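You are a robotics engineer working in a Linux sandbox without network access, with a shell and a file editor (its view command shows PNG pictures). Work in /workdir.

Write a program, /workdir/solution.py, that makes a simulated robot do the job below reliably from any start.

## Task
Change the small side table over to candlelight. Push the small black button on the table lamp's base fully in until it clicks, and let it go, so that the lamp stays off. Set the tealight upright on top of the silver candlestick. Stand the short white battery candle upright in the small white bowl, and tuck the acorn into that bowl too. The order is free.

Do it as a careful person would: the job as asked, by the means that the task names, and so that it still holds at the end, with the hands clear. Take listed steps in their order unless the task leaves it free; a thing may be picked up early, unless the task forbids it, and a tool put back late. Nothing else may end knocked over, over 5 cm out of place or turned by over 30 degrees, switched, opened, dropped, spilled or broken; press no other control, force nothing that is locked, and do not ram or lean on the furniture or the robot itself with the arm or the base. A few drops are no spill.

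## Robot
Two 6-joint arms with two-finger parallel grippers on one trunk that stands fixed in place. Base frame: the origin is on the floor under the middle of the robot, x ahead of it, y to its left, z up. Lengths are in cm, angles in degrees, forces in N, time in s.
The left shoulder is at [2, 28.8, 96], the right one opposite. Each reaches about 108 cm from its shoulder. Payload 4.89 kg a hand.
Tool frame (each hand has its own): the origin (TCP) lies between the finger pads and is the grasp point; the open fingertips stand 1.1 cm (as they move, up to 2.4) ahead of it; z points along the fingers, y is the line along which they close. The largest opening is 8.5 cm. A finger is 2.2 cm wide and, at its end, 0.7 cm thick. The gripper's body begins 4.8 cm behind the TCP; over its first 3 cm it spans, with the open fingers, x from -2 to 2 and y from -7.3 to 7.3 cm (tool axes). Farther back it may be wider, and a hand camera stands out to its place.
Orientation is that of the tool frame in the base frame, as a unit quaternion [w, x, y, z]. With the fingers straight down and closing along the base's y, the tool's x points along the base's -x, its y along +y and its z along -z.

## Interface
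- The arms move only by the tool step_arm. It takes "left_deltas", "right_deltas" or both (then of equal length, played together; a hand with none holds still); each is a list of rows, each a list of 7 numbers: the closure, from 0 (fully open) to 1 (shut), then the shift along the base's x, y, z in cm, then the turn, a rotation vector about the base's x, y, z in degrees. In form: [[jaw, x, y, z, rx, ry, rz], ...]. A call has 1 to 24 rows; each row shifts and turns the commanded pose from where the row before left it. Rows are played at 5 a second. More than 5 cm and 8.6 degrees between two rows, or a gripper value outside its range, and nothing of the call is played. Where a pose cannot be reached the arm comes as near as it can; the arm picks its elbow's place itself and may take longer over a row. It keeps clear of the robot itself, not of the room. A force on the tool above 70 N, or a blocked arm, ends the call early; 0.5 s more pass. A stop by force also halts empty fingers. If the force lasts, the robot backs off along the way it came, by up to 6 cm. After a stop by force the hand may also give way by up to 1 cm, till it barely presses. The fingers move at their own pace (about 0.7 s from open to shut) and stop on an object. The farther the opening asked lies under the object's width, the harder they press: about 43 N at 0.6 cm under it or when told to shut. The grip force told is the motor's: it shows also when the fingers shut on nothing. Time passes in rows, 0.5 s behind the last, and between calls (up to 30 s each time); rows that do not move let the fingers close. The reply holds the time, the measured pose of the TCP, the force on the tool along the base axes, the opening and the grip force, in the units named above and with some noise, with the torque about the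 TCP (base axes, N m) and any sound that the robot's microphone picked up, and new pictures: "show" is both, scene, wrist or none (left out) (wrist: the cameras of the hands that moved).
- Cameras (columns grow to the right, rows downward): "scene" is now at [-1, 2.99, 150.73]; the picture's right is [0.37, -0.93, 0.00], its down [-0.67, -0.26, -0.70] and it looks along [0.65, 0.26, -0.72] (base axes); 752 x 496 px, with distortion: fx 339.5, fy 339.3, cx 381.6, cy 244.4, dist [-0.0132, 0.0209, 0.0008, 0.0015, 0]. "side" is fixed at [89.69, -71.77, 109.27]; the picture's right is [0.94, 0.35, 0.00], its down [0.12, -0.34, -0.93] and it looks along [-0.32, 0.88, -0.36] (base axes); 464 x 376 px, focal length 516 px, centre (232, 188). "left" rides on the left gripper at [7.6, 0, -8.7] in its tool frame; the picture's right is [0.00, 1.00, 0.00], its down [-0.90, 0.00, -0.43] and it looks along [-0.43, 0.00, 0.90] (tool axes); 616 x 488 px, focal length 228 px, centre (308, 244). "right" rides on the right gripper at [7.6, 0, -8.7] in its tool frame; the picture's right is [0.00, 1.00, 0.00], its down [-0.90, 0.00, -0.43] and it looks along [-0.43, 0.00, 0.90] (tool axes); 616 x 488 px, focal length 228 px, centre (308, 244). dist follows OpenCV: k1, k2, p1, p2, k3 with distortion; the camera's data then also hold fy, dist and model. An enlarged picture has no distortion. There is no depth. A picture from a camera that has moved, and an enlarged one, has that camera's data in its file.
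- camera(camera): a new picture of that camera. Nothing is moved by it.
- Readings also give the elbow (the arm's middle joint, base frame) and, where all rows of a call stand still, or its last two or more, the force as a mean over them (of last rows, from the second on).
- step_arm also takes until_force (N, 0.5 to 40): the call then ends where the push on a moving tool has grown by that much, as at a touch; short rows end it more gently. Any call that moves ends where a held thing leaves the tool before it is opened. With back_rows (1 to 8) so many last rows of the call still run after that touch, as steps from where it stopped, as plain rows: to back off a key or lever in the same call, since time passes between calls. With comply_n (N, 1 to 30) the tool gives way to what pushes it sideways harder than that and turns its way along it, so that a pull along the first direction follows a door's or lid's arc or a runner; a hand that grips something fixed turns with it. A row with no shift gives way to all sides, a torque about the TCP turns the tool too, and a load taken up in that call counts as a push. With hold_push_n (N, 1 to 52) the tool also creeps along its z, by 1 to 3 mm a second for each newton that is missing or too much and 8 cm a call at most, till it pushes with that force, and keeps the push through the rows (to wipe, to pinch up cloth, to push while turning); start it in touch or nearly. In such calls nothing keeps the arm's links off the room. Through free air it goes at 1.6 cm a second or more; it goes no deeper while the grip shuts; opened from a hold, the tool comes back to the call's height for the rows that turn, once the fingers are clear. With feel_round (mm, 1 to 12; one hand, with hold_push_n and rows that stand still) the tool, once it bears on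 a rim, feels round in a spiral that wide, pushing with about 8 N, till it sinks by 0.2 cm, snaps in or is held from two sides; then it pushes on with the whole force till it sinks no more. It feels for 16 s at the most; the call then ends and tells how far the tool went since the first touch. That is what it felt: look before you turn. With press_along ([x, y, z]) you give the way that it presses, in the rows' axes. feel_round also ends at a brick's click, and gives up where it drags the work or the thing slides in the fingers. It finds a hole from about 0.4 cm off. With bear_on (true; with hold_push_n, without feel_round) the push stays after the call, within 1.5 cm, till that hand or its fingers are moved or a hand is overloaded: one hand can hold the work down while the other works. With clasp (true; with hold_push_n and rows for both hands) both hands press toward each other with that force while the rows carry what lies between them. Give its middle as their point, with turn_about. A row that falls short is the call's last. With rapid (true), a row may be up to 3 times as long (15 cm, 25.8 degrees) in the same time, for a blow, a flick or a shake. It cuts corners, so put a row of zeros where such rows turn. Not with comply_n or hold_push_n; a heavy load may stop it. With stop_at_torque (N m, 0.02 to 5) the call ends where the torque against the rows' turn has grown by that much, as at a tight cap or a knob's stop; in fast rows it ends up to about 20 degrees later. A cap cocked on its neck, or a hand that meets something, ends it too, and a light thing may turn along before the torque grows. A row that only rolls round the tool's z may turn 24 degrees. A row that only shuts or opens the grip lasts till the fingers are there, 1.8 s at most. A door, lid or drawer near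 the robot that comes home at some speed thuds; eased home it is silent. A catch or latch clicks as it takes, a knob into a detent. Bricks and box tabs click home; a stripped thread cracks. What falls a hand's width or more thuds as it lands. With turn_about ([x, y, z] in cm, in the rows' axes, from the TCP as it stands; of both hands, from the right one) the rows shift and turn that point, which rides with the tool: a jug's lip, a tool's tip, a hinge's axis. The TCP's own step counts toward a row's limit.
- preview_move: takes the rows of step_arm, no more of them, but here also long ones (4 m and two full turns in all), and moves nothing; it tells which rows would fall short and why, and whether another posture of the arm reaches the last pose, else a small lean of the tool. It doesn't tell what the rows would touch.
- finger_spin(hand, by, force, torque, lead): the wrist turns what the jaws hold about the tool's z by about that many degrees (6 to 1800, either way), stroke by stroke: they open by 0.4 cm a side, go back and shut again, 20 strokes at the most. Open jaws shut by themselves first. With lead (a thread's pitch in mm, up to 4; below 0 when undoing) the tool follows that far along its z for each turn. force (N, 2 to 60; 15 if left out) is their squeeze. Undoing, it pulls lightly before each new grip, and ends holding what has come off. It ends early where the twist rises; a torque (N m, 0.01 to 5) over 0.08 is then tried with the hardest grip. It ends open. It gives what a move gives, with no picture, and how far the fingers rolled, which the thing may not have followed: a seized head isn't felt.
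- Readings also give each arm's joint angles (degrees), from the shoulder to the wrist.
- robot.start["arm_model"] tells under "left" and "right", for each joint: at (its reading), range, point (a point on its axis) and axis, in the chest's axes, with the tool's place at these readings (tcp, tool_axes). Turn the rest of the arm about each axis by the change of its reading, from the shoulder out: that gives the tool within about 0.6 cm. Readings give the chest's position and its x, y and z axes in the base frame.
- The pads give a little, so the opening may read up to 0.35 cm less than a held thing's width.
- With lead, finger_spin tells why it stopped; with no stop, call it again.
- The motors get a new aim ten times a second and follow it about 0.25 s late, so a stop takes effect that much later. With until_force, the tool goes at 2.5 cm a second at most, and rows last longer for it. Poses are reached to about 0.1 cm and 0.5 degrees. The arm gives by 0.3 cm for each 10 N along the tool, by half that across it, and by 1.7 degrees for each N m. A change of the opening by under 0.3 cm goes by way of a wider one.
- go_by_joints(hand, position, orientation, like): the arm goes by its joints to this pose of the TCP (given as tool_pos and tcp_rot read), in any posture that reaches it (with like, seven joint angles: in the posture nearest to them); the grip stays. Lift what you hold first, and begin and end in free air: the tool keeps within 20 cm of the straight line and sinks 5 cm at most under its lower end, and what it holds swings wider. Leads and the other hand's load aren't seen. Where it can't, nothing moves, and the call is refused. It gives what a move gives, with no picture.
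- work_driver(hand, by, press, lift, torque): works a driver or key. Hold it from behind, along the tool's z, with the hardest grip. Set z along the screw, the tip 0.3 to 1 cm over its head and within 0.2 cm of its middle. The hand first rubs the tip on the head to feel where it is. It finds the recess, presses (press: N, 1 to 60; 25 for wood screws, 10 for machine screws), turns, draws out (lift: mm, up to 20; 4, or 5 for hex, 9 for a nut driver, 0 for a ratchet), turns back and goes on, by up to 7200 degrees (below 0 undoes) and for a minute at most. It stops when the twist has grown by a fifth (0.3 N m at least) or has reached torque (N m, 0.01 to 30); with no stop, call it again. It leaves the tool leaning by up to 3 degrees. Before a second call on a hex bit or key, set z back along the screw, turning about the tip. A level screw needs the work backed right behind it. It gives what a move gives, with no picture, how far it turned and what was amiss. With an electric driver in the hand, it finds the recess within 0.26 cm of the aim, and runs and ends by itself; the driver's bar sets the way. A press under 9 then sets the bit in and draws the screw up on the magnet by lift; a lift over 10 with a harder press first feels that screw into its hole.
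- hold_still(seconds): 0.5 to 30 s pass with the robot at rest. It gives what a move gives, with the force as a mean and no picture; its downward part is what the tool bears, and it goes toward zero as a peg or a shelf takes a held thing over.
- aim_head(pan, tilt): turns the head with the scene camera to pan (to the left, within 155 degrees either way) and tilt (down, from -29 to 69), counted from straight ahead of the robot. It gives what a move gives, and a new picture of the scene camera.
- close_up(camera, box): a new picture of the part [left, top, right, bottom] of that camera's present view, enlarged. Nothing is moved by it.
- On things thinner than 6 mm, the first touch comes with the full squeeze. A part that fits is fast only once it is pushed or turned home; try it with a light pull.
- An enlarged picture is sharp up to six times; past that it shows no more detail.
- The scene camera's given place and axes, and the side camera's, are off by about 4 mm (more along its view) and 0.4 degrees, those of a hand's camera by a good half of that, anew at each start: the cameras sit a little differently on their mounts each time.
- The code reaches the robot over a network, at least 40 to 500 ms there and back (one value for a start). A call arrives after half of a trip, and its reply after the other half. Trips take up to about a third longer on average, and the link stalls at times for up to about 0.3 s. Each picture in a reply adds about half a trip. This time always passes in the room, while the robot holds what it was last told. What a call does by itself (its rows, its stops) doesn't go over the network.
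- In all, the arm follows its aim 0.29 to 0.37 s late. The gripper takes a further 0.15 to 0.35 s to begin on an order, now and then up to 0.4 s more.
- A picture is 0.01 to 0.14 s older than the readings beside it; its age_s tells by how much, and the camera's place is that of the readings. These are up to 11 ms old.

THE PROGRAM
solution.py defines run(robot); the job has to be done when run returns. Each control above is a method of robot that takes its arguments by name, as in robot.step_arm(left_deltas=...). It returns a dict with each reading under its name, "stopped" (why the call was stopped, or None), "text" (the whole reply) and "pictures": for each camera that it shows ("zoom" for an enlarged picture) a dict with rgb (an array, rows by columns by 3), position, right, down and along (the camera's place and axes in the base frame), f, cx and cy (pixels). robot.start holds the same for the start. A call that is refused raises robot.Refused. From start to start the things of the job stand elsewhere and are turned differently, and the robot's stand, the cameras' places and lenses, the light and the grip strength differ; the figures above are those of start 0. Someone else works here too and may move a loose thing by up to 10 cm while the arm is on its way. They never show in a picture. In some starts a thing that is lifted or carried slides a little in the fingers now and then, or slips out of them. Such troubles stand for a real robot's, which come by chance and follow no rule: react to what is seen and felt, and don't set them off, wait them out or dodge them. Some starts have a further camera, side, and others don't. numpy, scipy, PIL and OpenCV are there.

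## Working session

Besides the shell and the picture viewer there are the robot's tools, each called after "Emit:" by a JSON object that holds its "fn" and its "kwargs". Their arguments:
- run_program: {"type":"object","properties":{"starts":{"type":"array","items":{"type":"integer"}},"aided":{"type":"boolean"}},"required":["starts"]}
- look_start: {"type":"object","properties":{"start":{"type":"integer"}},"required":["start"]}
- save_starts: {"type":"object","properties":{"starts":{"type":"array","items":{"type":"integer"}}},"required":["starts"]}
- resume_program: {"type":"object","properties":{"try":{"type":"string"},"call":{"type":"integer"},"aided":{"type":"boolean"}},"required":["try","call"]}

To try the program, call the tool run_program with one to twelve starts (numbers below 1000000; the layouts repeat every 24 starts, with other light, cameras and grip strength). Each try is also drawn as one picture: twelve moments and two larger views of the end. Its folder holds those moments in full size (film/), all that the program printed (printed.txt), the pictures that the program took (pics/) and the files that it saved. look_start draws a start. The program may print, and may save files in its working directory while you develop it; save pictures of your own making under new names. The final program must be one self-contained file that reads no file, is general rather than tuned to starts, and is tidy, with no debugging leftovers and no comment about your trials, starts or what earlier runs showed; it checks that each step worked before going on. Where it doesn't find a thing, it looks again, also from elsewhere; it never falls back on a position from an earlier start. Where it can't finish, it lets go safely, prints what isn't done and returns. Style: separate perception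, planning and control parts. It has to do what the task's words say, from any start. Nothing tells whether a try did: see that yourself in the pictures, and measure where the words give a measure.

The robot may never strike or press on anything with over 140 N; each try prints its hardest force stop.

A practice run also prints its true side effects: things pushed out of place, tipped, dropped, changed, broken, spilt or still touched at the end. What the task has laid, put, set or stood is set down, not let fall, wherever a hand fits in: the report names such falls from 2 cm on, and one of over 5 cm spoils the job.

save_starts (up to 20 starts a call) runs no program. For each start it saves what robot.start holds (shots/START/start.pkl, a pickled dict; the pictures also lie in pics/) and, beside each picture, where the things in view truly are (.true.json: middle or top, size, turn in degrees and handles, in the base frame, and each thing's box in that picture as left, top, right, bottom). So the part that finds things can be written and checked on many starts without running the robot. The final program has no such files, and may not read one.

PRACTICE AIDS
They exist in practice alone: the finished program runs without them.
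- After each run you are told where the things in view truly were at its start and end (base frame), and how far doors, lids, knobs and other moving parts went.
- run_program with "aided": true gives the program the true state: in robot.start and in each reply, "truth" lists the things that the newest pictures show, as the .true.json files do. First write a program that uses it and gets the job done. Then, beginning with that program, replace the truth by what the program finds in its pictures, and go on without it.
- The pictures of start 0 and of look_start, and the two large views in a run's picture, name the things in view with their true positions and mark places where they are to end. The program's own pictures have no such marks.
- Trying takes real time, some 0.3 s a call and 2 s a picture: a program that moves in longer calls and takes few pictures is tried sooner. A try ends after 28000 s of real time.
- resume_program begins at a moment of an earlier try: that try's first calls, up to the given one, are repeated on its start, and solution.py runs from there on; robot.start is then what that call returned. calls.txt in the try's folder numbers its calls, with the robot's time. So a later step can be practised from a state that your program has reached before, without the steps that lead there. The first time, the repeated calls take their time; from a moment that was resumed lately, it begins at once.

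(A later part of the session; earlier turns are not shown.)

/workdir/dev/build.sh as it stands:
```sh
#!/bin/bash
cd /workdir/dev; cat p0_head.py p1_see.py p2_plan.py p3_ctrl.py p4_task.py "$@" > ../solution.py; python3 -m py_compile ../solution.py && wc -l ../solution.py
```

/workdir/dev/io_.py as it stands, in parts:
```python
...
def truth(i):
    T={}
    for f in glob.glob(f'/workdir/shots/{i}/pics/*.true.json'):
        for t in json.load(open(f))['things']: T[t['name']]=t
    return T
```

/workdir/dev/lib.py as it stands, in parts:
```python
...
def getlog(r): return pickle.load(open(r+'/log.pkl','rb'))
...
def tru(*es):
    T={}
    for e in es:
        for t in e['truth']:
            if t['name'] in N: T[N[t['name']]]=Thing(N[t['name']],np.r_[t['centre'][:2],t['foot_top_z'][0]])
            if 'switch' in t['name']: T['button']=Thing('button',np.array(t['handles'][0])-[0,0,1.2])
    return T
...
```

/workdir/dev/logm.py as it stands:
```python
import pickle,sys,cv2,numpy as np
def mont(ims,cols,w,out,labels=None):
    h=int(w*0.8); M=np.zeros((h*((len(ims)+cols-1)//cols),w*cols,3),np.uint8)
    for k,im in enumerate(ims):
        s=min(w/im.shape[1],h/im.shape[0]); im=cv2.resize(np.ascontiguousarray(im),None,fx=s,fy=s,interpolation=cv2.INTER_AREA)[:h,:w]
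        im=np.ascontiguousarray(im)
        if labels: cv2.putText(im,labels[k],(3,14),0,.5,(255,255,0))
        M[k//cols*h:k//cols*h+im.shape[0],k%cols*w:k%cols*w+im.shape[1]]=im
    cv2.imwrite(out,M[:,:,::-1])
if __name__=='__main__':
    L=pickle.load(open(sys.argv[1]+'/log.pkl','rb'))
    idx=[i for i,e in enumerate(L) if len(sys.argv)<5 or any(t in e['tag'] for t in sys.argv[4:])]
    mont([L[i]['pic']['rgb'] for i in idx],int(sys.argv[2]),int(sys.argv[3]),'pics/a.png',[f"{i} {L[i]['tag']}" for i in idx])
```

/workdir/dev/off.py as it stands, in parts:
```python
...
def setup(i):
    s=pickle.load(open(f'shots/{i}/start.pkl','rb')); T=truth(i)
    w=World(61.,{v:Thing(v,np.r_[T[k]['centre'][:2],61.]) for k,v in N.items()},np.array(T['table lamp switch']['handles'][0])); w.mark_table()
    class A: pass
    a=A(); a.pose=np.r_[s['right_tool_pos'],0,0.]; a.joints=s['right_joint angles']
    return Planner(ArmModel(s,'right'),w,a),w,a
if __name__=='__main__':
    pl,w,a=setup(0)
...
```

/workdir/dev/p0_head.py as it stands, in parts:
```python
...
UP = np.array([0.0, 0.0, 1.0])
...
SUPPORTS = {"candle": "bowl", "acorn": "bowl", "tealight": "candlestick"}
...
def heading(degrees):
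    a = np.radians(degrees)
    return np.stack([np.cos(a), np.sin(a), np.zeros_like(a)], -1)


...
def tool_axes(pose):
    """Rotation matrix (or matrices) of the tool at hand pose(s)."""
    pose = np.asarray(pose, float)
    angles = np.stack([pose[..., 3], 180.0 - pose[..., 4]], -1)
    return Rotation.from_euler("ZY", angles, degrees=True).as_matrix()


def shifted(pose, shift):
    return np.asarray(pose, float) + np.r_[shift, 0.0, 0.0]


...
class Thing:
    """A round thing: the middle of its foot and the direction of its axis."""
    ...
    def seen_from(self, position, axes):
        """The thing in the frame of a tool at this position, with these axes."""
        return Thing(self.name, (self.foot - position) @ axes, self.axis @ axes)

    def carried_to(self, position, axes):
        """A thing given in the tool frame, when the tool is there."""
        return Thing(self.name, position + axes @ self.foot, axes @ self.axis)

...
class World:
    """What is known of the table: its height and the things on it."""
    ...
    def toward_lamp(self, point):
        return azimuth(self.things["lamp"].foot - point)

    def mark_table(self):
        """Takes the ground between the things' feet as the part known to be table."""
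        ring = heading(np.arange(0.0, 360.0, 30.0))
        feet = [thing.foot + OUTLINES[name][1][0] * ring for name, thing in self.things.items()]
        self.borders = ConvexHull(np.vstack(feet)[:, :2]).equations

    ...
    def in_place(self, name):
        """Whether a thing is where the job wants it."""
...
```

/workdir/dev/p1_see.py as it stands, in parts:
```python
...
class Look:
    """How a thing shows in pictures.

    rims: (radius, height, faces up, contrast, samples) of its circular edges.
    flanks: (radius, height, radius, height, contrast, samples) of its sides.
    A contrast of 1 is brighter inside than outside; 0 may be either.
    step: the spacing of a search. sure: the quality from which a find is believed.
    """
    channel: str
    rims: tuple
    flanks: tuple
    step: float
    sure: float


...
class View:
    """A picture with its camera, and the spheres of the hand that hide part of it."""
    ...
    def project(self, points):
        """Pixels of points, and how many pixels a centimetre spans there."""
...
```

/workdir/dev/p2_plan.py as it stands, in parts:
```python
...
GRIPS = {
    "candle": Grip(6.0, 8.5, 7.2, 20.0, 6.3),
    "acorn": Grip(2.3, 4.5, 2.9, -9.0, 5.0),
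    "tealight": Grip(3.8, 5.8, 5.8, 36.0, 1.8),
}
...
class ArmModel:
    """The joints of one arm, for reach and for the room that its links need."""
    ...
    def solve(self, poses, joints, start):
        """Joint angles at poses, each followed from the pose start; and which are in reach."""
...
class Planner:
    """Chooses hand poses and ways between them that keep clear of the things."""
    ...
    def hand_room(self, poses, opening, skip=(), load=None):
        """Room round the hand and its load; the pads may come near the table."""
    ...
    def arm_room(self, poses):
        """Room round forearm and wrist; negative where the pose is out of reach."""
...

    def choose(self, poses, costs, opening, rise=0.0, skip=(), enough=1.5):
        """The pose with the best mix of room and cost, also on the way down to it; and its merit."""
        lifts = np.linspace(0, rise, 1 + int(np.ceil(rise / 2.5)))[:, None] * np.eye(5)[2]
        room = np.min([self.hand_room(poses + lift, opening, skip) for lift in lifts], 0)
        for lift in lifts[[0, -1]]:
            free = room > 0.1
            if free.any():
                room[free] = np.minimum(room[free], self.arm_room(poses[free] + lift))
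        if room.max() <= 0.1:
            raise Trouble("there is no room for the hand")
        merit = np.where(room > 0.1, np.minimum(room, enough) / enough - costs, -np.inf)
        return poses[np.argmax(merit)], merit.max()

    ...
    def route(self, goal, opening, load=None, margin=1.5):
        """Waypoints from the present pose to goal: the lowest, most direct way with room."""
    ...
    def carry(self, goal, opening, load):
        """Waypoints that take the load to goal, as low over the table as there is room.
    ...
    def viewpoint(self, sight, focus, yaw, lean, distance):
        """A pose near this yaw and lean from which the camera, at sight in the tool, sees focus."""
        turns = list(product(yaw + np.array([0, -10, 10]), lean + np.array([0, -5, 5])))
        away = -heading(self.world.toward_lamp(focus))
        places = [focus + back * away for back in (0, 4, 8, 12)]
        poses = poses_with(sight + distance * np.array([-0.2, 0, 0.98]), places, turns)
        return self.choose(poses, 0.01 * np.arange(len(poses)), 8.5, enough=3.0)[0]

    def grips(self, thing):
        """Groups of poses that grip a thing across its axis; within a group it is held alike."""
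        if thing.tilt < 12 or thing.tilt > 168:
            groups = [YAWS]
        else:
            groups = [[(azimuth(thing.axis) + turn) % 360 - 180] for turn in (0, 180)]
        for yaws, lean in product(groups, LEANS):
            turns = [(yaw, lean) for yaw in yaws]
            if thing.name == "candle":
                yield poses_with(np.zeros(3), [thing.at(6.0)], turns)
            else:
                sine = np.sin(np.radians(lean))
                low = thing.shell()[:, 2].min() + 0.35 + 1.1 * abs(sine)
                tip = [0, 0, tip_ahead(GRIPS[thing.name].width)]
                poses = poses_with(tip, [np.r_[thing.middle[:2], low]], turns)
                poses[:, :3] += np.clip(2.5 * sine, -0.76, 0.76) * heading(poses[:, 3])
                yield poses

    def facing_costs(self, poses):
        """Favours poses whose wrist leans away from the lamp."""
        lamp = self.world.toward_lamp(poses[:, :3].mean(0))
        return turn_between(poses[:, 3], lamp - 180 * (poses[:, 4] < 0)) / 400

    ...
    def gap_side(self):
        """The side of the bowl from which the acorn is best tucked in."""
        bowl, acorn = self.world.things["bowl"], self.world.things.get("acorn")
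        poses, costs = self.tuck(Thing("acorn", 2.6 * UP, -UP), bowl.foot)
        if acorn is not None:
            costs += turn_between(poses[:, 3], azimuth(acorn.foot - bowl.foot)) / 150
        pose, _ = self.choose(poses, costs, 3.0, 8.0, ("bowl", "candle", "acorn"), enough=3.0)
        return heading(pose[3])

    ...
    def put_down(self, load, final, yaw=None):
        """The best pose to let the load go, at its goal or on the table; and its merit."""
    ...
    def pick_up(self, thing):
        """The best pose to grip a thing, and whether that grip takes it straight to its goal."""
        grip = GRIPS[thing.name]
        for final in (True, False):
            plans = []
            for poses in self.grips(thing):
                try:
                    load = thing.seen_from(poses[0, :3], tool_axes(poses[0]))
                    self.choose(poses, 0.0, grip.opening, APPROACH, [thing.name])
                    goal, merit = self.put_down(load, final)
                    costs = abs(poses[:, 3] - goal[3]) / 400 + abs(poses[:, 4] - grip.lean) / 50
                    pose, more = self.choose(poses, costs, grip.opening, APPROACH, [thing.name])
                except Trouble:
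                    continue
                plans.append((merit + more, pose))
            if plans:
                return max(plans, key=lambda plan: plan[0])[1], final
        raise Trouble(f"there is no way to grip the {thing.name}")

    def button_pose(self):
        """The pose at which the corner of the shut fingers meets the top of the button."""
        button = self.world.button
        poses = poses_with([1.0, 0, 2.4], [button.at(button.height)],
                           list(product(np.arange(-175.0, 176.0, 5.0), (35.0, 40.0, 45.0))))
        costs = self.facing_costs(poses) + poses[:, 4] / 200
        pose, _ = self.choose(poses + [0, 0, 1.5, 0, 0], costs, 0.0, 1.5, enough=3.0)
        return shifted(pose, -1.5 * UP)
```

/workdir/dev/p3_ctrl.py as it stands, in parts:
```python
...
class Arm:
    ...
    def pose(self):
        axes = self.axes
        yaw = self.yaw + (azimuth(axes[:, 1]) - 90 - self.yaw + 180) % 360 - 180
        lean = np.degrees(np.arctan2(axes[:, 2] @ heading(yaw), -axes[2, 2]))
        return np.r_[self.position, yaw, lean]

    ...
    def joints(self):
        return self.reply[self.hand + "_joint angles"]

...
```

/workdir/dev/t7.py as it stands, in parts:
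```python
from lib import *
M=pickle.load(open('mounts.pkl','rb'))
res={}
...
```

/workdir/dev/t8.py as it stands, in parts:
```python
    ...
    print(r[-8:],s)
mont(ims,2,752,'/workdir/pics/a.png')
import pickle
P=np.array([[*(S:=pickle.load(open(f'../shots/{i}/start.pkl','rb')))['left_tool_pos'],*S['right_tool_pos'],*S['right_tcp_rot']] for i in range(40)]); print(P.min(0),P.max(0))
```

```bash
cd /workdir/dev; cat > off2.py <<'EOF'
from lib import *
import json
def setup(i):
    s=pickle.load(open(f'/workdir/shots/{i}/start.pkl','rb')); T={}
    for f in glob.glob(f'/workdir/shots/{i}/pics/*.true.json'):
        J=json.load(open(f)); J=J if isinstance(J,list) else [x for x in J.values() if isinstance(x,list)][0]
        T.update(tru({'truth':J}))
    b=T.pop('button',None) or Thing('button',T['lamp'].foot+[2.8,-4.6,2.7])
    w=World(61.,T,b); w.mark_table()
    class A: pass
    a=A(); a.pose=np.r_[s['right_tool_pos'],0,0.]; a.joints=np.array(s['right_joint angles']); a.position=a.pose[:3]
    pl=Planner(ArmModel(s,'right'),w,a)
    def go(way):
        L=np.linalg.norm(np.diff(np.vstack([a.pose,*way])[:,:3],axis=0),axis=1).sum()
        for p in way:
            j,ok=pl.model.solve(p[None],a.joints,a.pose); a.joints[pl.model.used]=j[0]; a.pose=p; a.position=p[:3]
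        return L
    return pl,w,a,go
def move(pl,w,a,go,n,op=8.5):
    t=time.time(); pose,final=pl.pick_up(w.things[n]); t1=time.time()-t
    go(pl.route(shifted(pose,7*UP),op)); go([pose])
    load=w.things.pop(n).seen_from(pose[:3],tool_axes(pose)); t=time.time()
    goal,m=pl.put_down(load,final); hov=GRIPS[n].hover if final else 2
    way=pl.carry(shifted(goal,hov*UP),GRIPS[n].width,load); L=go(way); go([goal])
    w.things[n]=load.carried_to(goal[:3],tool_axes(goal)); go([shifted(goal,hov*UP)])
    return f'{n[:3]}{"" if final else " STAGE"} {pose[3]:.0f},{pose[4]:.0f}->{goal[3]:.0f},{goal[4]:.0f} m{m:.1f} n{len(way)} L{L:.0f} z{max(p[2] for p in way)-goal[2]:.1f} {t1:.1f}+{time.time()-t:.1f}s'
if __name__=='__main__':
  for i in range(24):
    pl,w,a,go=setup(i); s=str(i)
    if len(w.things)<6: print(i,'incomplete'); continue
    for turn,lean,d in ((0, 30, 32), (-40, 12, 27), (-80, 25, 32), (-160, -22, 27),(-150, -10, 34), (-100, 5, 36), (-50, 35, 36), (15, 15, 30))[:8 if i<2 else 4]:
        F=w.centre+3*UP; g=pl.viewpoint(np.array([7.6,0,-8.7]),F,w.toward_lamp(F)+turn,lean,d); go(pl.route(g,8.5,margin=2.5))
        if i<2: print(g)
    for n in SUPPORTS: s+=' | '+move(pl,w,a,go,n)+('' if w.in_place(n) else ' NOT')
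    print(s,'| b',pl.button_pose()[3:])
EOF
python3 off2.py
```

```text
[72.93 -6.95 84.22 87.83 30.  ]
[71.09 -2.95 81.63 47.83 17.  ]
[63.12  1.93 84.22  7.83 30.  ]
[ 75.98  -4.94  79.64 -72.17 -22.  ]
[ 76.5   -6.98  87.57 -62.17 -15.  ]
[ 70.99  -8.25  90.51 -12.17   5.  ]
[61.53 -5.82 86.   37.83 35.  ]
[ 74.55  -2.1   84.   102.83  20.  ]
0 | can 0,20->-20,20 m0.6 n3 L34 z6.3 2.3+0.9s | aco -30,-9->-30,-9 m0.8 n12 L18 z7.8 0.9+0.4s | tea 90,36->50,36 m0.7 n26 L34 z1.9 0.9+0.9s | b [115.  45.]
[74.28 -5.69 84.22 90.34 30.  ]
[72.27 -1.78 81.63 50.34 17.  ]
[64.57  1.02 84.22 20.34 30.  ]
[ 77.24  -3.55  79.64 -69.66 -22.  ]
[ 76.82  -7.77  88.11 -59.66 -10.  ]
[72.4  -7.08 90.51 -9.66  5.  ]
[62.85 -5.06 86.   40.34 35.  ]
[ 75.69  -0.78  84.   105.34  20.  ]
1 | can 0,20->-20,20 m0.6 n3 L34 z6.3 2.0+0.8s | aco -50,-20->-30,-9 m0.8 n19 L24 z7.4 1.2+0.4s | tea 120,36->50,36 m0.7 n23 L32 z1.9 0.7+0.5s | b [115.  45.]
2 | can 0,20->-20,20 m0.6 n3 L34 z6.3 1.3+1.1s | aco -50,-20->-30,-9 m0.8 n20 L24 z7.4 0.9+0.5s | tea 120,36->50,36 m0.7 n23 L32 z1.9 0.7+0.5s | b [115.  45.]
3 | can -10,20->-20,20 m0.6 n3 L44 z6.3 1.4+0.8s | aco -50,-20->-30,-9 m0.8 n19 L24 z7.4 1.1+0.7s | tea 110,36->50,36 m0.7 n26 L35 z1.9 1.3+0.8s | b [115.  45.]
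4 | can 0,20->-20,20 m0.6 n3 L34 z6.3 1.9+1.2s | aco -50,-20->-30,-9 m0.8 n20 L25 z7.4 1.0+0.5s | tea 150,36->50,36 m0.7 n21 L31 z1.9 0.6+0.5s | b [115.  45.]
5 | can 0,20->-20,20 m0.6 n3 L34 z6.3 1.2+1.0s | aco -30,-9->-30,-9 m0.8 n11 L18 z7.8 0.9+0.3s | tea 110,36->50,36 m0.7 n25 L35 z1.9 0.9+0.7s | b [115.  45.]
6 | can 0,20->-20,20 m0.6 n3 L34 z6.3 1.9+1.1s | aco -20,-9->-30,-9 m0.8 n10 L18 z7.8 0.9+0.3s | tea 110,36->50,36 m0.7 n25 L35 z1.9 0.7+0.6s | b [120.  45.]
7 | can 0,20->-20,20 m0.6 n3 L34 z6.3 1.6+1.0s | aco -50,-20->-30,-9 m0.8 n19 L24 z7.4 1.4+0.5s | tea 130,36->50,36 m0.7 n25 L34 z1.9 0.7+0.6s | b [115.  45.]
8 | can 10,20->-20,20 m0.6 n3 L35 z6.3 1.5+0.7s | aco -30,-20->-30,-9 m0.8 n19 L24 z7.4 1.2+0.5s | tea 110,36->50,36 m0.7 n25 L35 z1.9 0.8+0.5s | b [120.  45.]
9 | can 0,20->-20,20 m0.6 n3 L34 z6.3 2.1+1.1s | aco -40,-9->-30,-9 m0.8 n11 L18 z7.8 1.3+0.4s | tea 110,36->50,36 m0.7 n25 L35 z1.9 1.2+0.8s | b [120.  45.]
10 | can 0,20->-20,20 m0.6 n3 L34 z6.3 1.6+0.7s | aco -30,-20->-30,-9 m0.8 n19 L24 z7.4 0.8+0.4s | tea 100,36->50,36 m0.7 n24 L34 z1.9 0.8+0.5s | b [120.  45.]
11 | can 0,20->-20,20 m0.6 n3 L34 z6.3 1.6+0.7s | aco -30,-20->-30,-9 m0.8 n19 L24 z7.4 0.9+0.6s | tea 100,36->50,36 m0.7 n25 L34 z1.9 0.8+0.5s | b [120.  45.]
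12 | can 0,20->-20,20 m0.6 n3 L34 z6.3 1.6+0.8s | aco -50,-9->-30,-9 m0.8 n13 L19 z7.8 0.9+0.3s | tea 110,36->50,36 m0.7 n25 L35 z1.9 0.8+0.5s | b [120.  45.]
13 | can -10,20->-20,20 m0.6 n3 L42 z6.3 1.5+0.7s | aco -30,-20->-30,-9 m0.8 n19 L25 z7.4 1.0+0.5s | tea 140,36->50,36 m0.7 n23 L33 z1.9 0.9+0.6s | b [120.  45.]
14 | can 0,20->-20,20 m0.6 n3 L34 z6.3 1.7+1.4s | aco -50,-20->-30,-9 m0.8 n20 L25 z7.4 1.1+0.5s | tea 140,36->50,36 m0.7 n23 L32 z1.9 0.7+0.5s | b [115.  45.]
15 | can 0,20->-20,20 m0.6 n3 L34 z6.3 1.4+0.8s | aco -50,-20->-30,-9 m0.8 n19 L24 z7.4 1.1+0.5s | tea 110,36->50,36 m0.7 n25 L34 z1.9 0.8+0.5s | b [115.  45.]
16 | can 0,20->-20,20 m0.6 n3 L34 z6.3 1.6+0.9s | aco -50,-20->-30,-9 m0.8 n19 L24 z7.4 1.1+0.5s | tea 130,36->50,36 m0.7 n23 L33 z1.9 0.9+0.5s | b [115.  45.]
17 | can 0,20->-20,20 m0.6 n3 L34 z6.3 1.4+1.1s | aco -40,-9->-30,-9 m0.8 n16 L22 z7.8 1.7+0.7s | tea 110,36->50,36 m0.7 n25 L35 z1.9 1.5+0.9s | b [115.  45.]
18 | can 0,20->-20,20 m0.6 n3 L34 z6.3 2.3+0.8s | aco -50,-20->-30,-9 m0.8 n19 L24 z7.4 1.4+0.7s | tea 140,36->50,36 m0.7 n22 L33 z1.9 1.1+0.6s | b [115.  45.]
19 | can 0,20->-20,20 m0.6 n3 L34 z6.3 1.3+0.7s | aco -50,-20->-30,-9 m0.8 n19 L24 z7.4 0.9+0.5s | tea 110,36->50,36 m0.7 n27 L37 z1.9 0.7+0.6s | b [115.  45.]
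20 | can 0,20->-20,20 m0.6 n3 L34 z6.3 1.4+1.2s | aco -50,-20->-30,-9 m0.8 n19 L24 z7.4 1.6+0.8s | tea 100,36->50,36 m0.7 n25 L34 z1.9 1.3+0.9s | b [115.  45.]
21 | can -10,20->-20,20 m0.6 n3 L43 z6.3 2.9+1.5s | aco -50,-20->-30,-9 m0.8 n20 L24 z7.4 1.9+0.9s | tea 140,36->50,36 m0.7 n23 L33 z1.9 1.4+0.9s | b [115.  45.]
22 | can 0,20->-20,20 m0.6 n3 L34 z6.3 1.6+1.1s | aco -50,-20->-30,-9 m0.8 n21 L25 z7.4 0.9+0.6s | tea 140,36->50,36 m0.7 n22 L32 z1.9 0.7+0.5s | b [115.  45.]
23 | can -10,20->-20,20 m0.6 n3 L44 z6.3 1.4+1.0s | aco -30,-20->-30,-9 m0.8 n20 L25 z7.4 0.9+0.5s | tea 120,36->50,36 m0.7 n23 L32 z1.9 0.7+0.5s | b [120.  45.]
```

```bash
cd /workdir/dev; cat > t10.py <<'EOF'
from off2 import *
for r in RUNS:
    print([ (e['tag'][5:8],int(e['pose'][3]),int(e['pose'][4])) for e in getlog(r) if e['tag'].startswith('held')],end=' ')
print()
pl,w,a,go=setup(0)
pose,final=pl.pick_up(w.things['candle']); go([pose])
load=w.things.pop('candle').seen_from(pose[:3],tool_axes(pose)); goal,m=pl.put_down(load,final)
o=pl.room
def room(p,op,load=None):
    if len(p)>5: print(np.round(p[:,2]-67,1),'\n',pl.hand_room(p,op,load=load),'\n',pl.arm_room(p))
    return o(p,op,load)
pl.room=room
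pl.carry(shifted(goal,6.3*UP),6.0,load)
L=getlog(RUNS[2]); M=pickle.load(open('mounts.pkl','rb'))
ims=[]
S=pickle.load(open('/workdir/shots/0/start.pkl','rb'))
for v in (View(S['pictures']['side']),View(S['pictures']['right'])):
    im=np.ascontiguousarray((255*(v.rgb/255.)**.5).astype(np.uint8)); im=cv2.resize(im,None,fx=2,fy=2)
    for x in (89,95):
      for z,c in ((61,(0,255,0)),(66,(255,255,0)),(71,(255,0,0))):
        for u,vv in v.project(np.array([[x,y,z] for y in range(-40,40,3)],float))[0]: cv2.circle(im,(int(2*u),int(2*vv)),2 if x==89 else 1,c,-1)
    ims.append(im)
mont(ims,2,900,'/workdir/pics/a.png')
EOF
python3 t10.py 2>&1 | head -12
```

```text
[('can', 69, 20), ('aco', -70, -15), ('tea', 119, 36)] [('can', 69, 20), ('aco', -29, -14), ('tea', 99, 36)] [('can', 69, 20), ('aco', -70, -15), ('tea', 100, 35)] [('can', 70, 20), ('aco', -70, -15), ('tea', 129, 35)] [('can', 70, 19), ('aco', -70, -14), ('tea', 119, 35)] [('can', 70, 19), ('aco', -70, -15), ('tea', 130, 35)] [('can', 69, 19), ('aco', -69, -15), ('tea', 130, 36)] [('can', 69, 20), ('aco', -40, -15), ('tea', 90, 35)] [('can', 69, 20), ('aco', -70, -14), ('tea', 109, 35)] [('can', 69, 19), ('aco', -30, -15), ('tea', 99, 35)] [('can', 70, 19), ('aco', -70, -14), ('tea', 99, 36)] [('can', 69, 19), ('aco', -49, -19), ('tea', 100, 35)] 
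[1.2 1.2 1.2 1.2 1.2 1.2 1.2 1.2 1.2 1.2 1.2 1.2 1.2 1.2 1.2 1.2 1.2 6.9 6.9 6.9 6.9 6.9 6.9 6.9 6.9 6.9 6.9 6.9 6.9] 
 [2.6  2.25 2.05 2.1  2.04 1.54 1.34 1.24 1.04 1.09 1.09 0.99 1.09 1.14 1.09 1.29 1.09 1.98 1.81 1.81 1.8  1.81 1.8  1.83 1.8  1.85 2.13 2.68 2.92] 
 [ 4.48  3.89  3.25  2.62  2.11  1.59  1.08  0.8   0.66  0.52  0.41  0.35  0.35  0.35  0.35  0.35  0.4  -4.79 -4.39 -3.94 -3.49 -2.94 -2.39 -1.64 -0.74  0.11  0.91  1.76  2.62]
[1.2 1.2 1.2 1.2 1.2 1.2 1.2 1.2 1.2 1.2 1.2 1.2 1.2 1.2 1.2 1.2 1.2 6.9 6.9 6.9 6.9 6.9 6.9 6.9 6.9 6.9 6.9 6.9 6.9] 
 [2.6  2.25 2.05 2.1  2.04 1.54 1.34 1.24 1.04 1.09 1.09 0.99 1.09 1.14 1.09 1.19 1.14 1.97 1.8  1.8  1.8  1.8  1.83 1.8  1.8  1.86 2.13 2.68 2.92] 
 [ 4.48  3.89  3.25  2.62  2.11  1.59  1.08  0.8   0.66  0.52  0.41  0.35  0.35  0.35  0.35  0.42  0.54 -3.74 -2.99 -2.19 -1.39 -0.61 -0.18  0.37  0.87  1.32  1.72  2.17  2.62]
[1.2 1.2 1.2 1.2 1.2 1.2 1.2 1.2 1.2 1.2 1.2 1.2 3.4 4.4 4.9 4.9 4.9 6.9 6.9 6.9 6.9 6.9 6.9 6.9 6.9 6.9 6.9 6.9 6.9] 
 [2.6  2.25 2.05 2.15 1.99 1.54 1.44 1.14 1.09 1.24 0.99 1.04 1.67 1.66 1.73 1.61 1.73 2.01 1.8  1.8  1.8  1.8  1.8  1.8  1.8  1.85 2.13 2.68 2.92] 
 [ 4.48  3.81  3.09  2.41  1.84  1.26  0.83  0.65  0.47  0.35  0.35  0.35 -1.85 -2.85 -3.35 -3.35 -3.35 -5.35 -4.89 -4.19 -3.49 -2.69 -1.89 -1.09 -0.29  0.41  1.12  1.86  2.62]
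[1.2 1.2 1.2 1.2 1.2 1.2 1.2 1.2 1.2 1.2 1.2 1.2 4.4 5.4 5.4 5.4 5.4 6.9 6.9 6.9 6.9 6.9 6.9 6.9 6.9 6.9 6.9 6.9 6.9] 
 [2.6  2.25 2.05 2.1  2.04 1.54 1.34 1.19 1.04 1.24 0.99 1.09 1.96 2.09 1.87 1.77 1.76 1.97 1.8  1.8  1.8  1.82 1.8  1.83 1.8  1.85 2.13 2.68 2.92] 
```

View /workdir/pics/a.png

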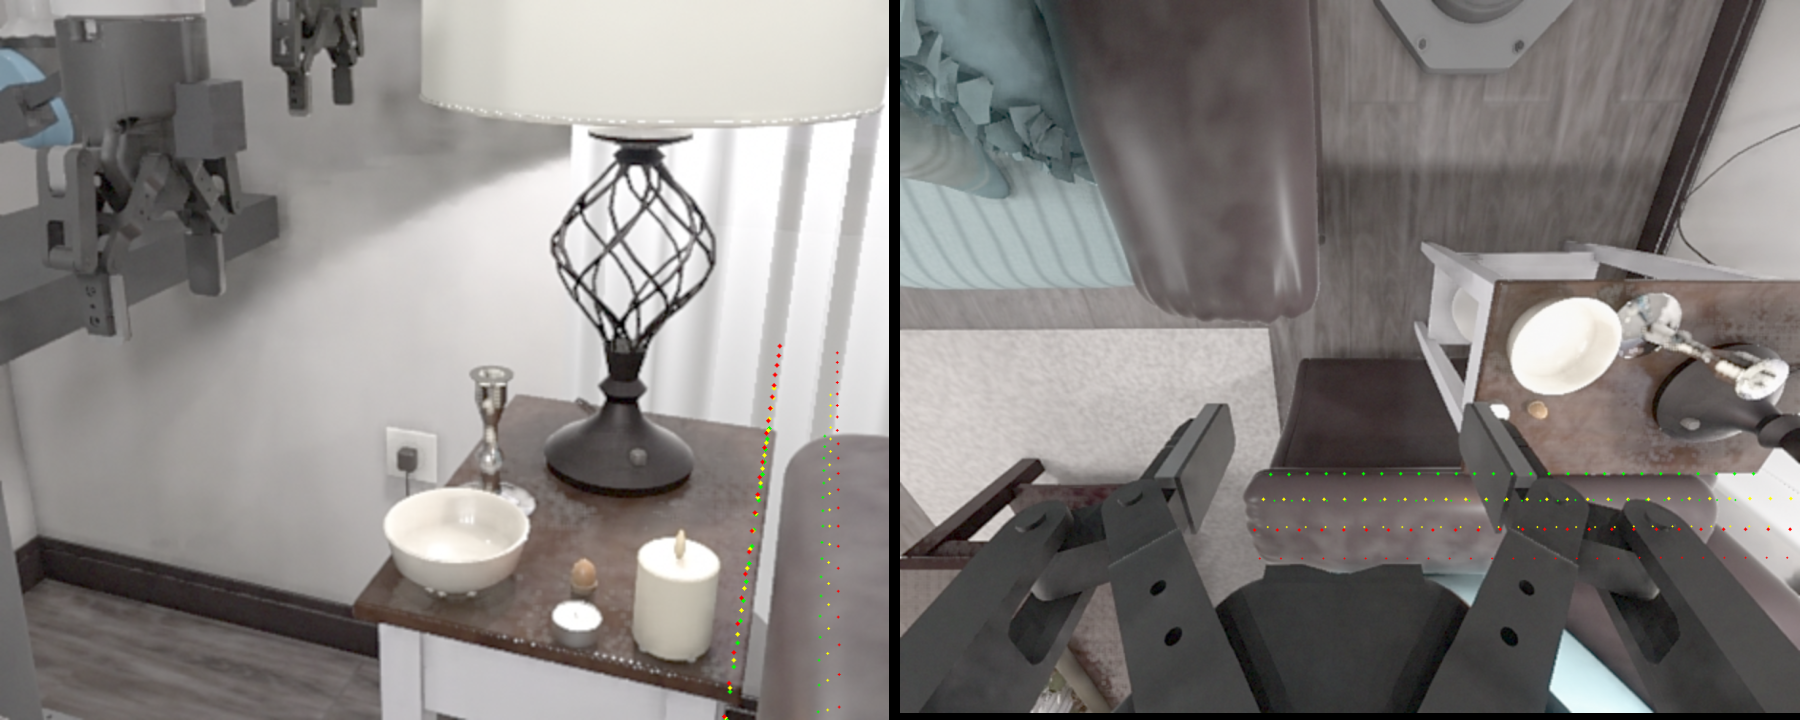

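```bash
cd /workdir/dev; python3 - <<'EOF'
p=open('p2_plan.py').read()
p=p.replace("skip=(), enough=1.5):","skip=(), enough=1.0):")
p=p.replace("self.arm_room(poses[free] + lift))","self.arm_room(poses[free] + lift) / 2)")
p=p.replace("lamp - 180 * (poses[:, 4] < 0)) / 400","lamp - 180 * (poses[:, 4] < 0)) / 200")
p=p.replace("costs = abs(poses[:, 3] - goal[3]) / 400 + abs(poses[:, 4] - grip.lean) / 50","costs = abs(poses[:, 3] - goal[3]) / 200 + abs(poses[:, 4] - grip.lean) / 40")
p=p.replace("8.5, enough=3.0)[0]","8.5, enough=2.0)[0]").replace('("bowl", "candle", "acorn"), enough=3.0)','("bowl", "candle", "acorn"), enough=2.0)')
p=p.replace("""        costs = self.facing_costs(poses) + poses[:, 4] / 200
        pose, _ = self.choose(poses + [0, 0, 1.5, 0, 0], costs, 0.0, 1.5, enough=3.0)""","""        costs = self.facing_costs(poses, -25.0) + poses[:, 4] / 200
        pose, _ = self.choose(poses + [0, 0, 1.5, 0, 0], costs, 0.0, 1.5, enough=2.0)""")
p=p.replace('''    def facing_costs(self, poses):
        """Favours poses whose wrist leans away from the lamp."""
        lamp = self.world.toward_lamp(poses[:, :3].mean(0))''','''    def facing_costs(self, poses, turn=0.0):
        """Favours poses whose wrist leans away from the lamp, or so far round from that."""
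        lamp = self.world.toward_lamp(poses[:, :3].mean(0)) + turn''')
open('p2_plan.py','w').write(p)
EOF
python3 off2.py | grep '|' | cut -c1-200
```

```text
0 | can 70,20->70,20 m0.8 n30 L33 z6.5 1.3+0.7s | aco -40,-9->-40,-9 m0.6 n13 L19 z7.8 0.9+0.4s | tea 80,36->50,36 m1.0 n26 L35 z1.9 0.9+0.9s | b [95. 45.]
1 | can 70,20->70,20 m0.8 n28 L30 z6.5 2.3+1.1s | aco -50,-20->-40,-9 m0.6 n20 L25 z7.4 1.7+0.6s | tea 110,36->50,36 m1.0 n23 L33 z1.9 1.1+0.7s | b [95. 45.]
2 | can 70,20->70,20 m0.8 n41 L44 z6.5 1.9+1.5s | aco -50,-20->-40,-9 m0.6 n21 L25 z7.4 1.6+0.6s | tea 120,36->50,36 m1.0 n23 L32 z1.9 1.0+0.6s | b [95. 45.]
3 | can 70,20->70,20 m0.8 n27 L29 z6.5 1.3+0.6s | aco -50,-20->-40,-9 m0.6 n20 L25 z7.4 0.9+0.5s | tea 100,36->50,36 m1.0 n26 L35 z1.9 0.7+0.6s | b [95. 45.]
4 | can 70,20->70,20 m0.8 n41 L44 z6.5 1.9+1.0s | aco -50,-20->-40,-9 m0.6 n23 L27 z7.4 1.1+0.5s | tea 140,36->50,36 m1.0 n21 L31 z1.9 0.7+0.4s | b [95. 45.]
5 | can 70,20->70,20 m0.8 n31 L33 z6.5 1.2+0.9s | aco -20,-20->-40,-9 m0.6 n11 L18 z7.4 1.1+0.4s | tea 100,36->50,36 m1.0 n25 L33 z1.9 1.0+0.6s | b [95. 45.]
6 | can 70,20->70,20 m0.8 n29 L31 z6.5 1.2+0.7s | aco -20,-9->-40,-9 m0.6 n11 L19 z7.8 0.7+0.3s | tea 100,36->50,36 m1.0 n25 L33 z1.9 0.7+0.5s | b [95. 45.]
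7 | can 70,20->70,20 m0.8 n28 L29 z6.5 1.4+0.7s | aco -50,-20->-40,-9 m0.6 n20 L25 z7.4 1.0+0.5s | tea 110,36->50,36 m1.0 n25 L34 z1.9 1.1+0.5s | b [95. 45.]
8 | can 70,20->70,20 m0.8 n26 L28 z6.5 1.8+0.6s | aco -40,-20->-40,-9 m0.6 n20 L24 z7.4 0.9+0.5s | tea 100,36->50,36 m1.0 n25 L33 z1.9 0.9+0.6s | b [95. 45.]
9 | can 70,20->70,20 m0.8 n29 L32 z6.5 1.8+1.0s | aco -40,-9->-40,-9 m0.6 n12 L19 z7.8 0.9+0.3s | tea 100,36->50,36 m1.0 n25 L33 z1.9 0.7+0.5s | b [95. 45.]
10 | can 70,20->70,20 m0.8 n28 L30 z6.5 1.2+0.7s | aco -40,-20->-40,-9 m0.6 n20 L25 z7.4 0.8+0.6s | tea 100,36->50,36 m1.0 n24 L34 z1.9 0.9+0.5s | b [95. 45.]
11 | can 70,20->70,20 m0.8 n28 L29 z6.5 1.3+0.7s | aco -40,-20->-40,-9 m0.6 n20 L25 z7.4 0.9+0.5s | tea 100,36->50,36 m1.0 n25 L34 z1.9 0.7+0.5s | b [95. 45.]
12 | can 70,20->70,20 m0.8 n31 L34 z6.5 2.2+0.8s | aco -50,-9->-40,-9 m0.6 n13 L20 z7.8 0.9+0.4s | tea 100,36->50,36 m1.0 n25 L33 z1.9 1.0+0.7s | b [95. 45.]
13 | can 70,20->70,20 m0.8 n26 L27 z6.5 1.4+0.7s | aco -40,-20->-40,-9 m0.6 n20 L25 z7.4 0.9+0.5s | tea 130,36->50,36 m1.0 n23 L34 z1.9 0.9+0.5s | b [95. 45.]
14 | can 70,20->70,20 m0.8 n41 L44 z6.5 1.4+1.5s | aco -50,-20->-40,-9 m0.6 n20 L25 z7.4 1.7+0.4s | tea 120,36->50,36 m1.0 n23 L32 z1.9 0.7+0.5s | b [95. 45.]
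15 | can 70,20->70,20 m0.8 n28 L29 z6.5 1.3+0.8s | aco -50,-20->-40,-9 m0.6 n20 L25 z7.4 1.1+0.5s | tea 100,36->50,36 m1.0 n25 L34 z1.9 0.8+0.5s | b [95. 45.]
16 | can 70,20->70,20 m0.8 n28 L29 z6.5 1.5+0.8s | aco -50,-20->-40,-9 m0.6 n20 L25 z7.4 1.0+0.5s | tea 120,36->50,36 m1.0 n23 L34 z1.9 0.7+0.5s | b [95. 45.]
17 | can 70,20->70,20 m0.8 n35 L38 z6.5 1.7+1.1s | aco -60,-9->-40,-9 m0.6 n17 L23 z7.8 1.6+0.6s | tea 100,36->50,36 m1.0 n25 L33 z1.9 0.8+0.5s | b [95. 45.]
18 | can 70,20->70,20 m0.8 n28 L31 z6.5 1.4+0.7s | aco -50,-20->-40,-9 m0.6 n20 L25 z7.4 0.9+0.4s | tea 130,36->50,36 m1.0 n22 L32 z1.9 0.8+0.5s | b [95. 45.]
19 | can 70,20->70,20 m0.8 n27 L30 z6.5 1.5+0.7s | aco -50,-20->-40,-9 m0.6 n20 L25 z7.4 1.0+0.5s | tea 100,36->50,36 m1.0 n27 L36 z1.9 0.7+0.6s | b [95. 45.]
20 | can 70,20->70,20 m0.8 n28 L29 z6.5 1.2+0.7s | aco -50,-20->-40,-9 m0.6 n20 L25 z7.4 0.8+0.4s | tea 90,36->50,36 m1.0 n25 L35 z1.9 0.6+0.5s | b [95. 45.]
21 | can 70,20->70,20 m0.8 n29 L31 z6.5 2.3+1.0s | aco -50,-20->-40,-9 m0.6 n20 L25 z7.4 0.9+0.4s | tea 130,36->50,36 m1.0 n23 L33 z1.9 0.7+0.5s | b [95. 45.]
22 | can 70,20->70,20 m0.8 n41 L44 z6.5 1.3+0.9s | aco -50,-20->-40,-9 m0.6 n23 L28 z7.4 0.8+0.5s | tea 120,36->50,36 m1.0 n22 L32 z1.9 0.7+0.4s | b [95. 45.]
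23 | can 70,20->70,20 m0.8 n42 L45 z6.5 1.4+0.9s | aco -40,-20->-40,-9 m0.6 n21 L25 z7.4 0.8+0.4s | tea 120,36->50,36 m1.0 n23 L32 z1.9 0.7+0.4s | b [95. 45.]
```

```bash
cd /workdir/dev; python3 - <<'EOF'
p=open('p2_plan.py').read()
p=p.replace("poses[:, :3] += np.clip(2.5 * sine, -0.76, 0.76) * heading(poses[:, 3])","poses[:, :3] += (0.3 * np.sign(sine) + 0.7 * sine) * heading(poses[:, 3])")
open('p2_plan.py','w').write(p)
EOF
./build.sh tail_dev.py
```

```text
1438 ../solution.py
```

Emit:
{"fn": "run_program", "kwargs": {"starts": [40]}}

```text
start 40: the program ran to its end; ended at 617 s after 231 calls; force stops 0; side effects: led short tipped; picture: runs/012_start40/film.png
truly, at the start (base frame, cm): table lamp switch middle [76.9, 19.4, 64.3], slid to -0.0 (shut 0.0, open 0.3); tealight middle [75.6, -3.7, 61.8], turned 9.0 degrees; candlestick middle [64.0, 10.5, 68.0], turned 0.0 degrees; short battery candle middle [84.0, -5.0, 65.9], turned 0.0 degrees; acorn bowl top [65.0, -2.0, 61.4], turned 0.0 degrees; acorn middle [82.0, 3.0, 62.5], turned 0.0 degrees; small bowl middle [65.0, -2.0, 63.5], turned 0.0 degrees; table lamp middle [74.1, 24.0, 94.3], turned 0.0 degrees
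truly, at the end (base frame, cm): table lamp switch middle [76.9, 19.4, 64.3], slid to -0.0 (shut 0.0, open 0.3); tealight middle [64.1, 10.4, 75.8], turned -51.0 degrees; candlestick middle [64.0, 10.5, 68.0], turned 0.0 degrees; short battery candle middle [66.2, -1.6, 65.3], turned 65.0 degrees; acorn bowl top [64.9, -1.9, 61.4], turned 0.0 degrees; acorn middle [78.5, 5.2, 62.0], turned 39.0 degrees; small bowl middle [64.9, -1.9, 63.5], turned 0.0 degrees; table lamp middle [74.1, 24.0, 94.3], turned 0.0 degrees
truly, parts that move: table lamp switch slides from 0 (shut) to 3 (open) mm: -0 at the start, -0 to 2.2 on the way, -0 at the end; slide switch under the short battery candle slides from 0 (shut) to 5 (open) mm: 5 at the start, 5 to 5 on the way, 5 at the end
Trouble with the acorn: the arm fell short of its goal
Trouble with the acorn: the acorn is not to be seen where it was
Trouble with the acorn: the acorn is not to be seen where it was
Trouble with the acorn: the acorn is not to be seen where it was
Trouble with the acorn: the acorn is not to be seen where it was
Trouble with the acorn: the acorn is not to be seen where it was
Not done: the candle does not stand in the bowl; the acorn is not in the bowl
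```

```bash
cd /workdir; cat runs/012_start40/trace.txt | head -40; cat > dev/rec.py <<'EOF'
import pickle,sys,numpy as np
from logm import mont
from scipy.spatial.transform import Rotation
np.set_printoptions(suppress=True,precision=1,linewidth=200)
def load(r): return pickle.load(open(f'/workdir/runs/{r}/rec.pkl','rb'))
def pose(rep):
    w,x,y,z=rep['right_tcp_rot']; A=Rotation.from_quat([x,y,z,w]).as_matrix(); yaw=np.degrees(np.arctan2(A[1,1],A[0,1]))-90; yaw=(yaw+180)%360-180
    return np.r_[rep['right_tool_pos'],yaw,np.degrees(np.arctan2(A[:2,2]@[np.cos(np.radians(yaw)),np.sin(np.radians(yaw))],-A[2,2]))]
if __name__=='__main__':
    S,L=load(sys.argv[1]); a,b=int(sys.argv[2]),int(sys.argv[3]); ims=[];lab=[]
    for i,(k,kw,rep) in enumerate(L):
        if not a<=i<b: continue
        if k=='step_arm':
            if 'q' not in sys.argv: print(i,rep['clock'],len(kw.get('right_deltas',[])),kw.get('until_force',''),pose(rep),rep['right_opening'],np.array(rep['right_ft_force']),rep.get('heard') or '',(rep['stopped'] or '')[:90])
        else:
            for p in rep['pictures'].values(): ims.append(p['rgb']); lab.append(str(i))
    if ims: mont(ims,min(5,len(ims)),400 if len(ims)>3 else 600,'/workdir/pics/a.png',lab)
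EOF
python3 dev/rec.py 012_start40 14 62
```

```text
1-3 find_table [] -> None cpu 6.9
11-11 map_table  -> [] cpu 4.6
3-11 survey [] -> None cpu 7.6
11-11 pick_up [] -> (array([83.98, -4.99, 67.02, 70.  , 20.  ]), True) cpu 1.3
14-14 check [['candle']] -> True cpu 0.5
14-14 pick_up [] -> (array([85.61, -2.43, 67.02, 70.  , 20.  ]), True) cpu 1.3
17-17 check [['candle']] -> False cpu 0.2
19-19 check [['candle']] -> False cpu 0.1
11-20 pick ['candle'] -> True cpu 4.0
23-23 check [['bowl']] -> False cpu 0.1
23-26 lower [] -> True cpu 0.0
20-28 put [True] -> None cpu 1.0
29-29 check [['bowl', 'candle']] -> False cpu 0.3
28-29 check_placed ['candle'] -> None cpu 0.5
29-29 pick_up [] -> (array([ 82.17,   2.84,  64.  , -50.  , -20.  ]), True) cpu 1.4
33-33 check [['acorn']] -> False cpu 0.3
35-35 check [['acorn']] -> False cpu 0.1
29-37 pick ['acorn'] -> True cpu 2.5
40-40 check [['bowl', 'candle']] -> True cpu 0.2
37-41 put [True] -> Trouble('the arm fell short of its goal') cpu 1.2
44-44 check [[]] -> False cpu 0.0
44-46 lower [] -> True cpu 0.0
41-48 put [] -> None cpu 0.9
41-48 let_go [] -> None cpu 0.9
58-58 map_table  -> ['bowl', 'candle', 'acorn'] cpu 8.4
66-66 map_table  -> ['bowl', 'candle'] cpu 5.0
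48-66 survey [] -> None cpu 18.7
66-66 pick_up [] -> (array([  78.33,    4.4 ,   63.68, -110.  ,  -20.  ]), True) cpu 0.8
70-70 check [['acorn']] -> False cpu 0.1
72-72 check [['acorn']] -> Trouble('the acorn is not to be seen where it was') cpu 0.5
66-72 pick ['acorn'] -> Trouble('the acorn is not to be seen where it was') cpu 1.9
72-72 let_go [] -> None cpu 0.0
82-82 map_table  -> ['candle', 'acorn'] cpu 7.0
90-90 map_table  -> ['candle'] cpu 3.3
72-90 survey [] -> None cpu 17.3
90-90 pick_up [] -> (array([  78.35,    4.45,   63.68, -110.  ,  -20.  ]), True) cpu 0.7
94-94 check [['acorn']] -> False cpu 0.1
96-96 check [['acorn']] -> Trouble('the acorn is not to be seen where it was') cpu 0.2
90-96 pick ['acorn'] -> Trouble('the acorn is not to be seen where it was') cpu 1.7
96-96 let_go [] -> None cpu 0.0
14 43.9 2  [85.6 -2.4 74.  70.  19.9] 8.53 [0.2 0.2 0.7]  
15 45.6 4  [85.6 -2.4 74.  70.  19.9] 8.53 [0.7 0.5 0. ]  
17 50.0 7 5 [85.6 -2.4 67.  70.  20. ] 8.53 [ 0.4  0.7 -0.4]  
19 53.0 4  [85.6 -2.4 67.  70.  19.9] 5.99 [0.3 0.2 1.4]  
20 59.2 24  [70.   0.5 73.9 69.9 20. ] 5.99 [ 0.5 -0.4 -1.2]  
21 61.6 7  [64.6 -1.7 73.6 69.9 20. ] 5.99 [ 0.  -0.4 -1.3]  
23 63.4 1  [64.6 -1.8 73.6 70.5 19.5] 5.99 [ 0.2  0.5 -1. ]  
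24 66.3 5 4 [64.6 -1.8 68.9 69.7 20. ] 5.99 [ 0.3  0.3 -1.4]  
25 69.1 12 2.5 [64.6 -1.8 67.4 69.7 19.9] 5.99 [ 0.3 -0.7  0.2]  stopped in row 11 (right hand): the force on the tool changed by as much as was asked; the
26 71.2 4  [64.6 -1.8 67.4 69.7 19.7] 7.2 [ 0.1 -0.3  0.4]  
27 73.5 7  [64.5 -1.9 73.7 70.1 19.9] 7.2 [0.  0.2 0.3]  
29 81.7 24  [ 84.   -1.6  71.1 -50.2 -19.8] 7.2 [-0.1 -0.5  0.6]  
30 83.0 2  [ 82.1   2.8  70.8 -50.2 -20.3] 7.2 [ 0.3  1.  -0.6]  
31 85.5 4  [ 82.2   2.8  70.9 -49.9 -20.5] 4.5 [-0.6 -0.2  0.4]  
33 90.0 7 5 [ 82.2   2.9  64.1 -50.  -19.7] 4.5 [ 0.9  0.1 -0.2]  
35 91.7 1  [ 82.1   2.8  64.  -49.9 -20.2] 4.5 [ 0.4 -0.6  0.4]  
36 94.0 4  [ 82.1   2.8  64.  -49.8 -20.1] 2.35 [ 0.3 -1.2 -0.2]  
37 100.2 24  [ 68.5  -3.9  73.1 -40.9  -9.7] 2.35 [-0.1  0.3  0.3]  
38 101.8 3  [ 68.   -4.4  70.6 -39.9  -9. ] 2.35 [ 0.4 -0.1 -0.3]  
40 107.1 17  [ 65.7  -2.1  71.5 -39.9 -19.7] 2.31 [-0.8 -5.7 48.5]  
41 113.5 24  [ 74.9   4.7  63.8 -47.1 -20.2] 2.31 [-0.4 -0.8  0. ]  
42 115.8 7  [ 77.6   6.7  66.  -79.8 -20.1] 2.31 [ 0.3  1.2 -0.2]  
44 117.6 1 4 [ 77.6   6.8  65.5 -79.8 -20.2] 2.31 [-0.6 -0.5  0.5]  
45 120.6 12 2.5 [ 77.7   6.8  63.6 -80.5 -20.1] 2.31 [-0.2 -0.3  0.6]  stopped in row 12 (right hand): the force on the tool changed by as much as was asked; the
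46 122.8 4  [ 77.7   6.8  63.6 -80.5 -20.1] 2.95 [ 0.2 -0.1 -1.2]  
47 124.1 2  [ 77.8   6.8  65.7 -80.5 -20.1] 2.95 [-0.1  0.2 -0.5]  
48 130.1 24  [ 66.9 -14.   81.9  58.   23.7] 2.95 [-0.3  0.1  0.1]  
49 132.6 8  [68.  -4.2 84.  77.2 30.1] 2.95 [-0.6  0.4 -1.3]  
50 134.9 4  [68.  -4.2 84.  77.3 30.3] 8.51 [-0.5  0.2  0.4]  
52 137.9 7  [67.2 -3.1 82.  37.7 12.1] 8.51 [ 0.1 -0.5 -0.8]  
54 140.9 7  [58.8  2.3 84.1 -2.6 29.8] 8.51 [-0.8  0.4  0. ]  
56 146.2 18  [ 71.4  -2.9  79.5 -82.2 -22.2] 8.51 [ 0.4 -0.3  0.7]  
58 159.0 8  [ 69.7  -6.8  88.  -72.6  -9.9] 8.51 [ 0.1  0.5 -0.6]  
60 162.1 8  [ 67.9  -6.   90.7 -22.4   0. ] 8.51 [ 0.1 -0.1  0.1]  
```

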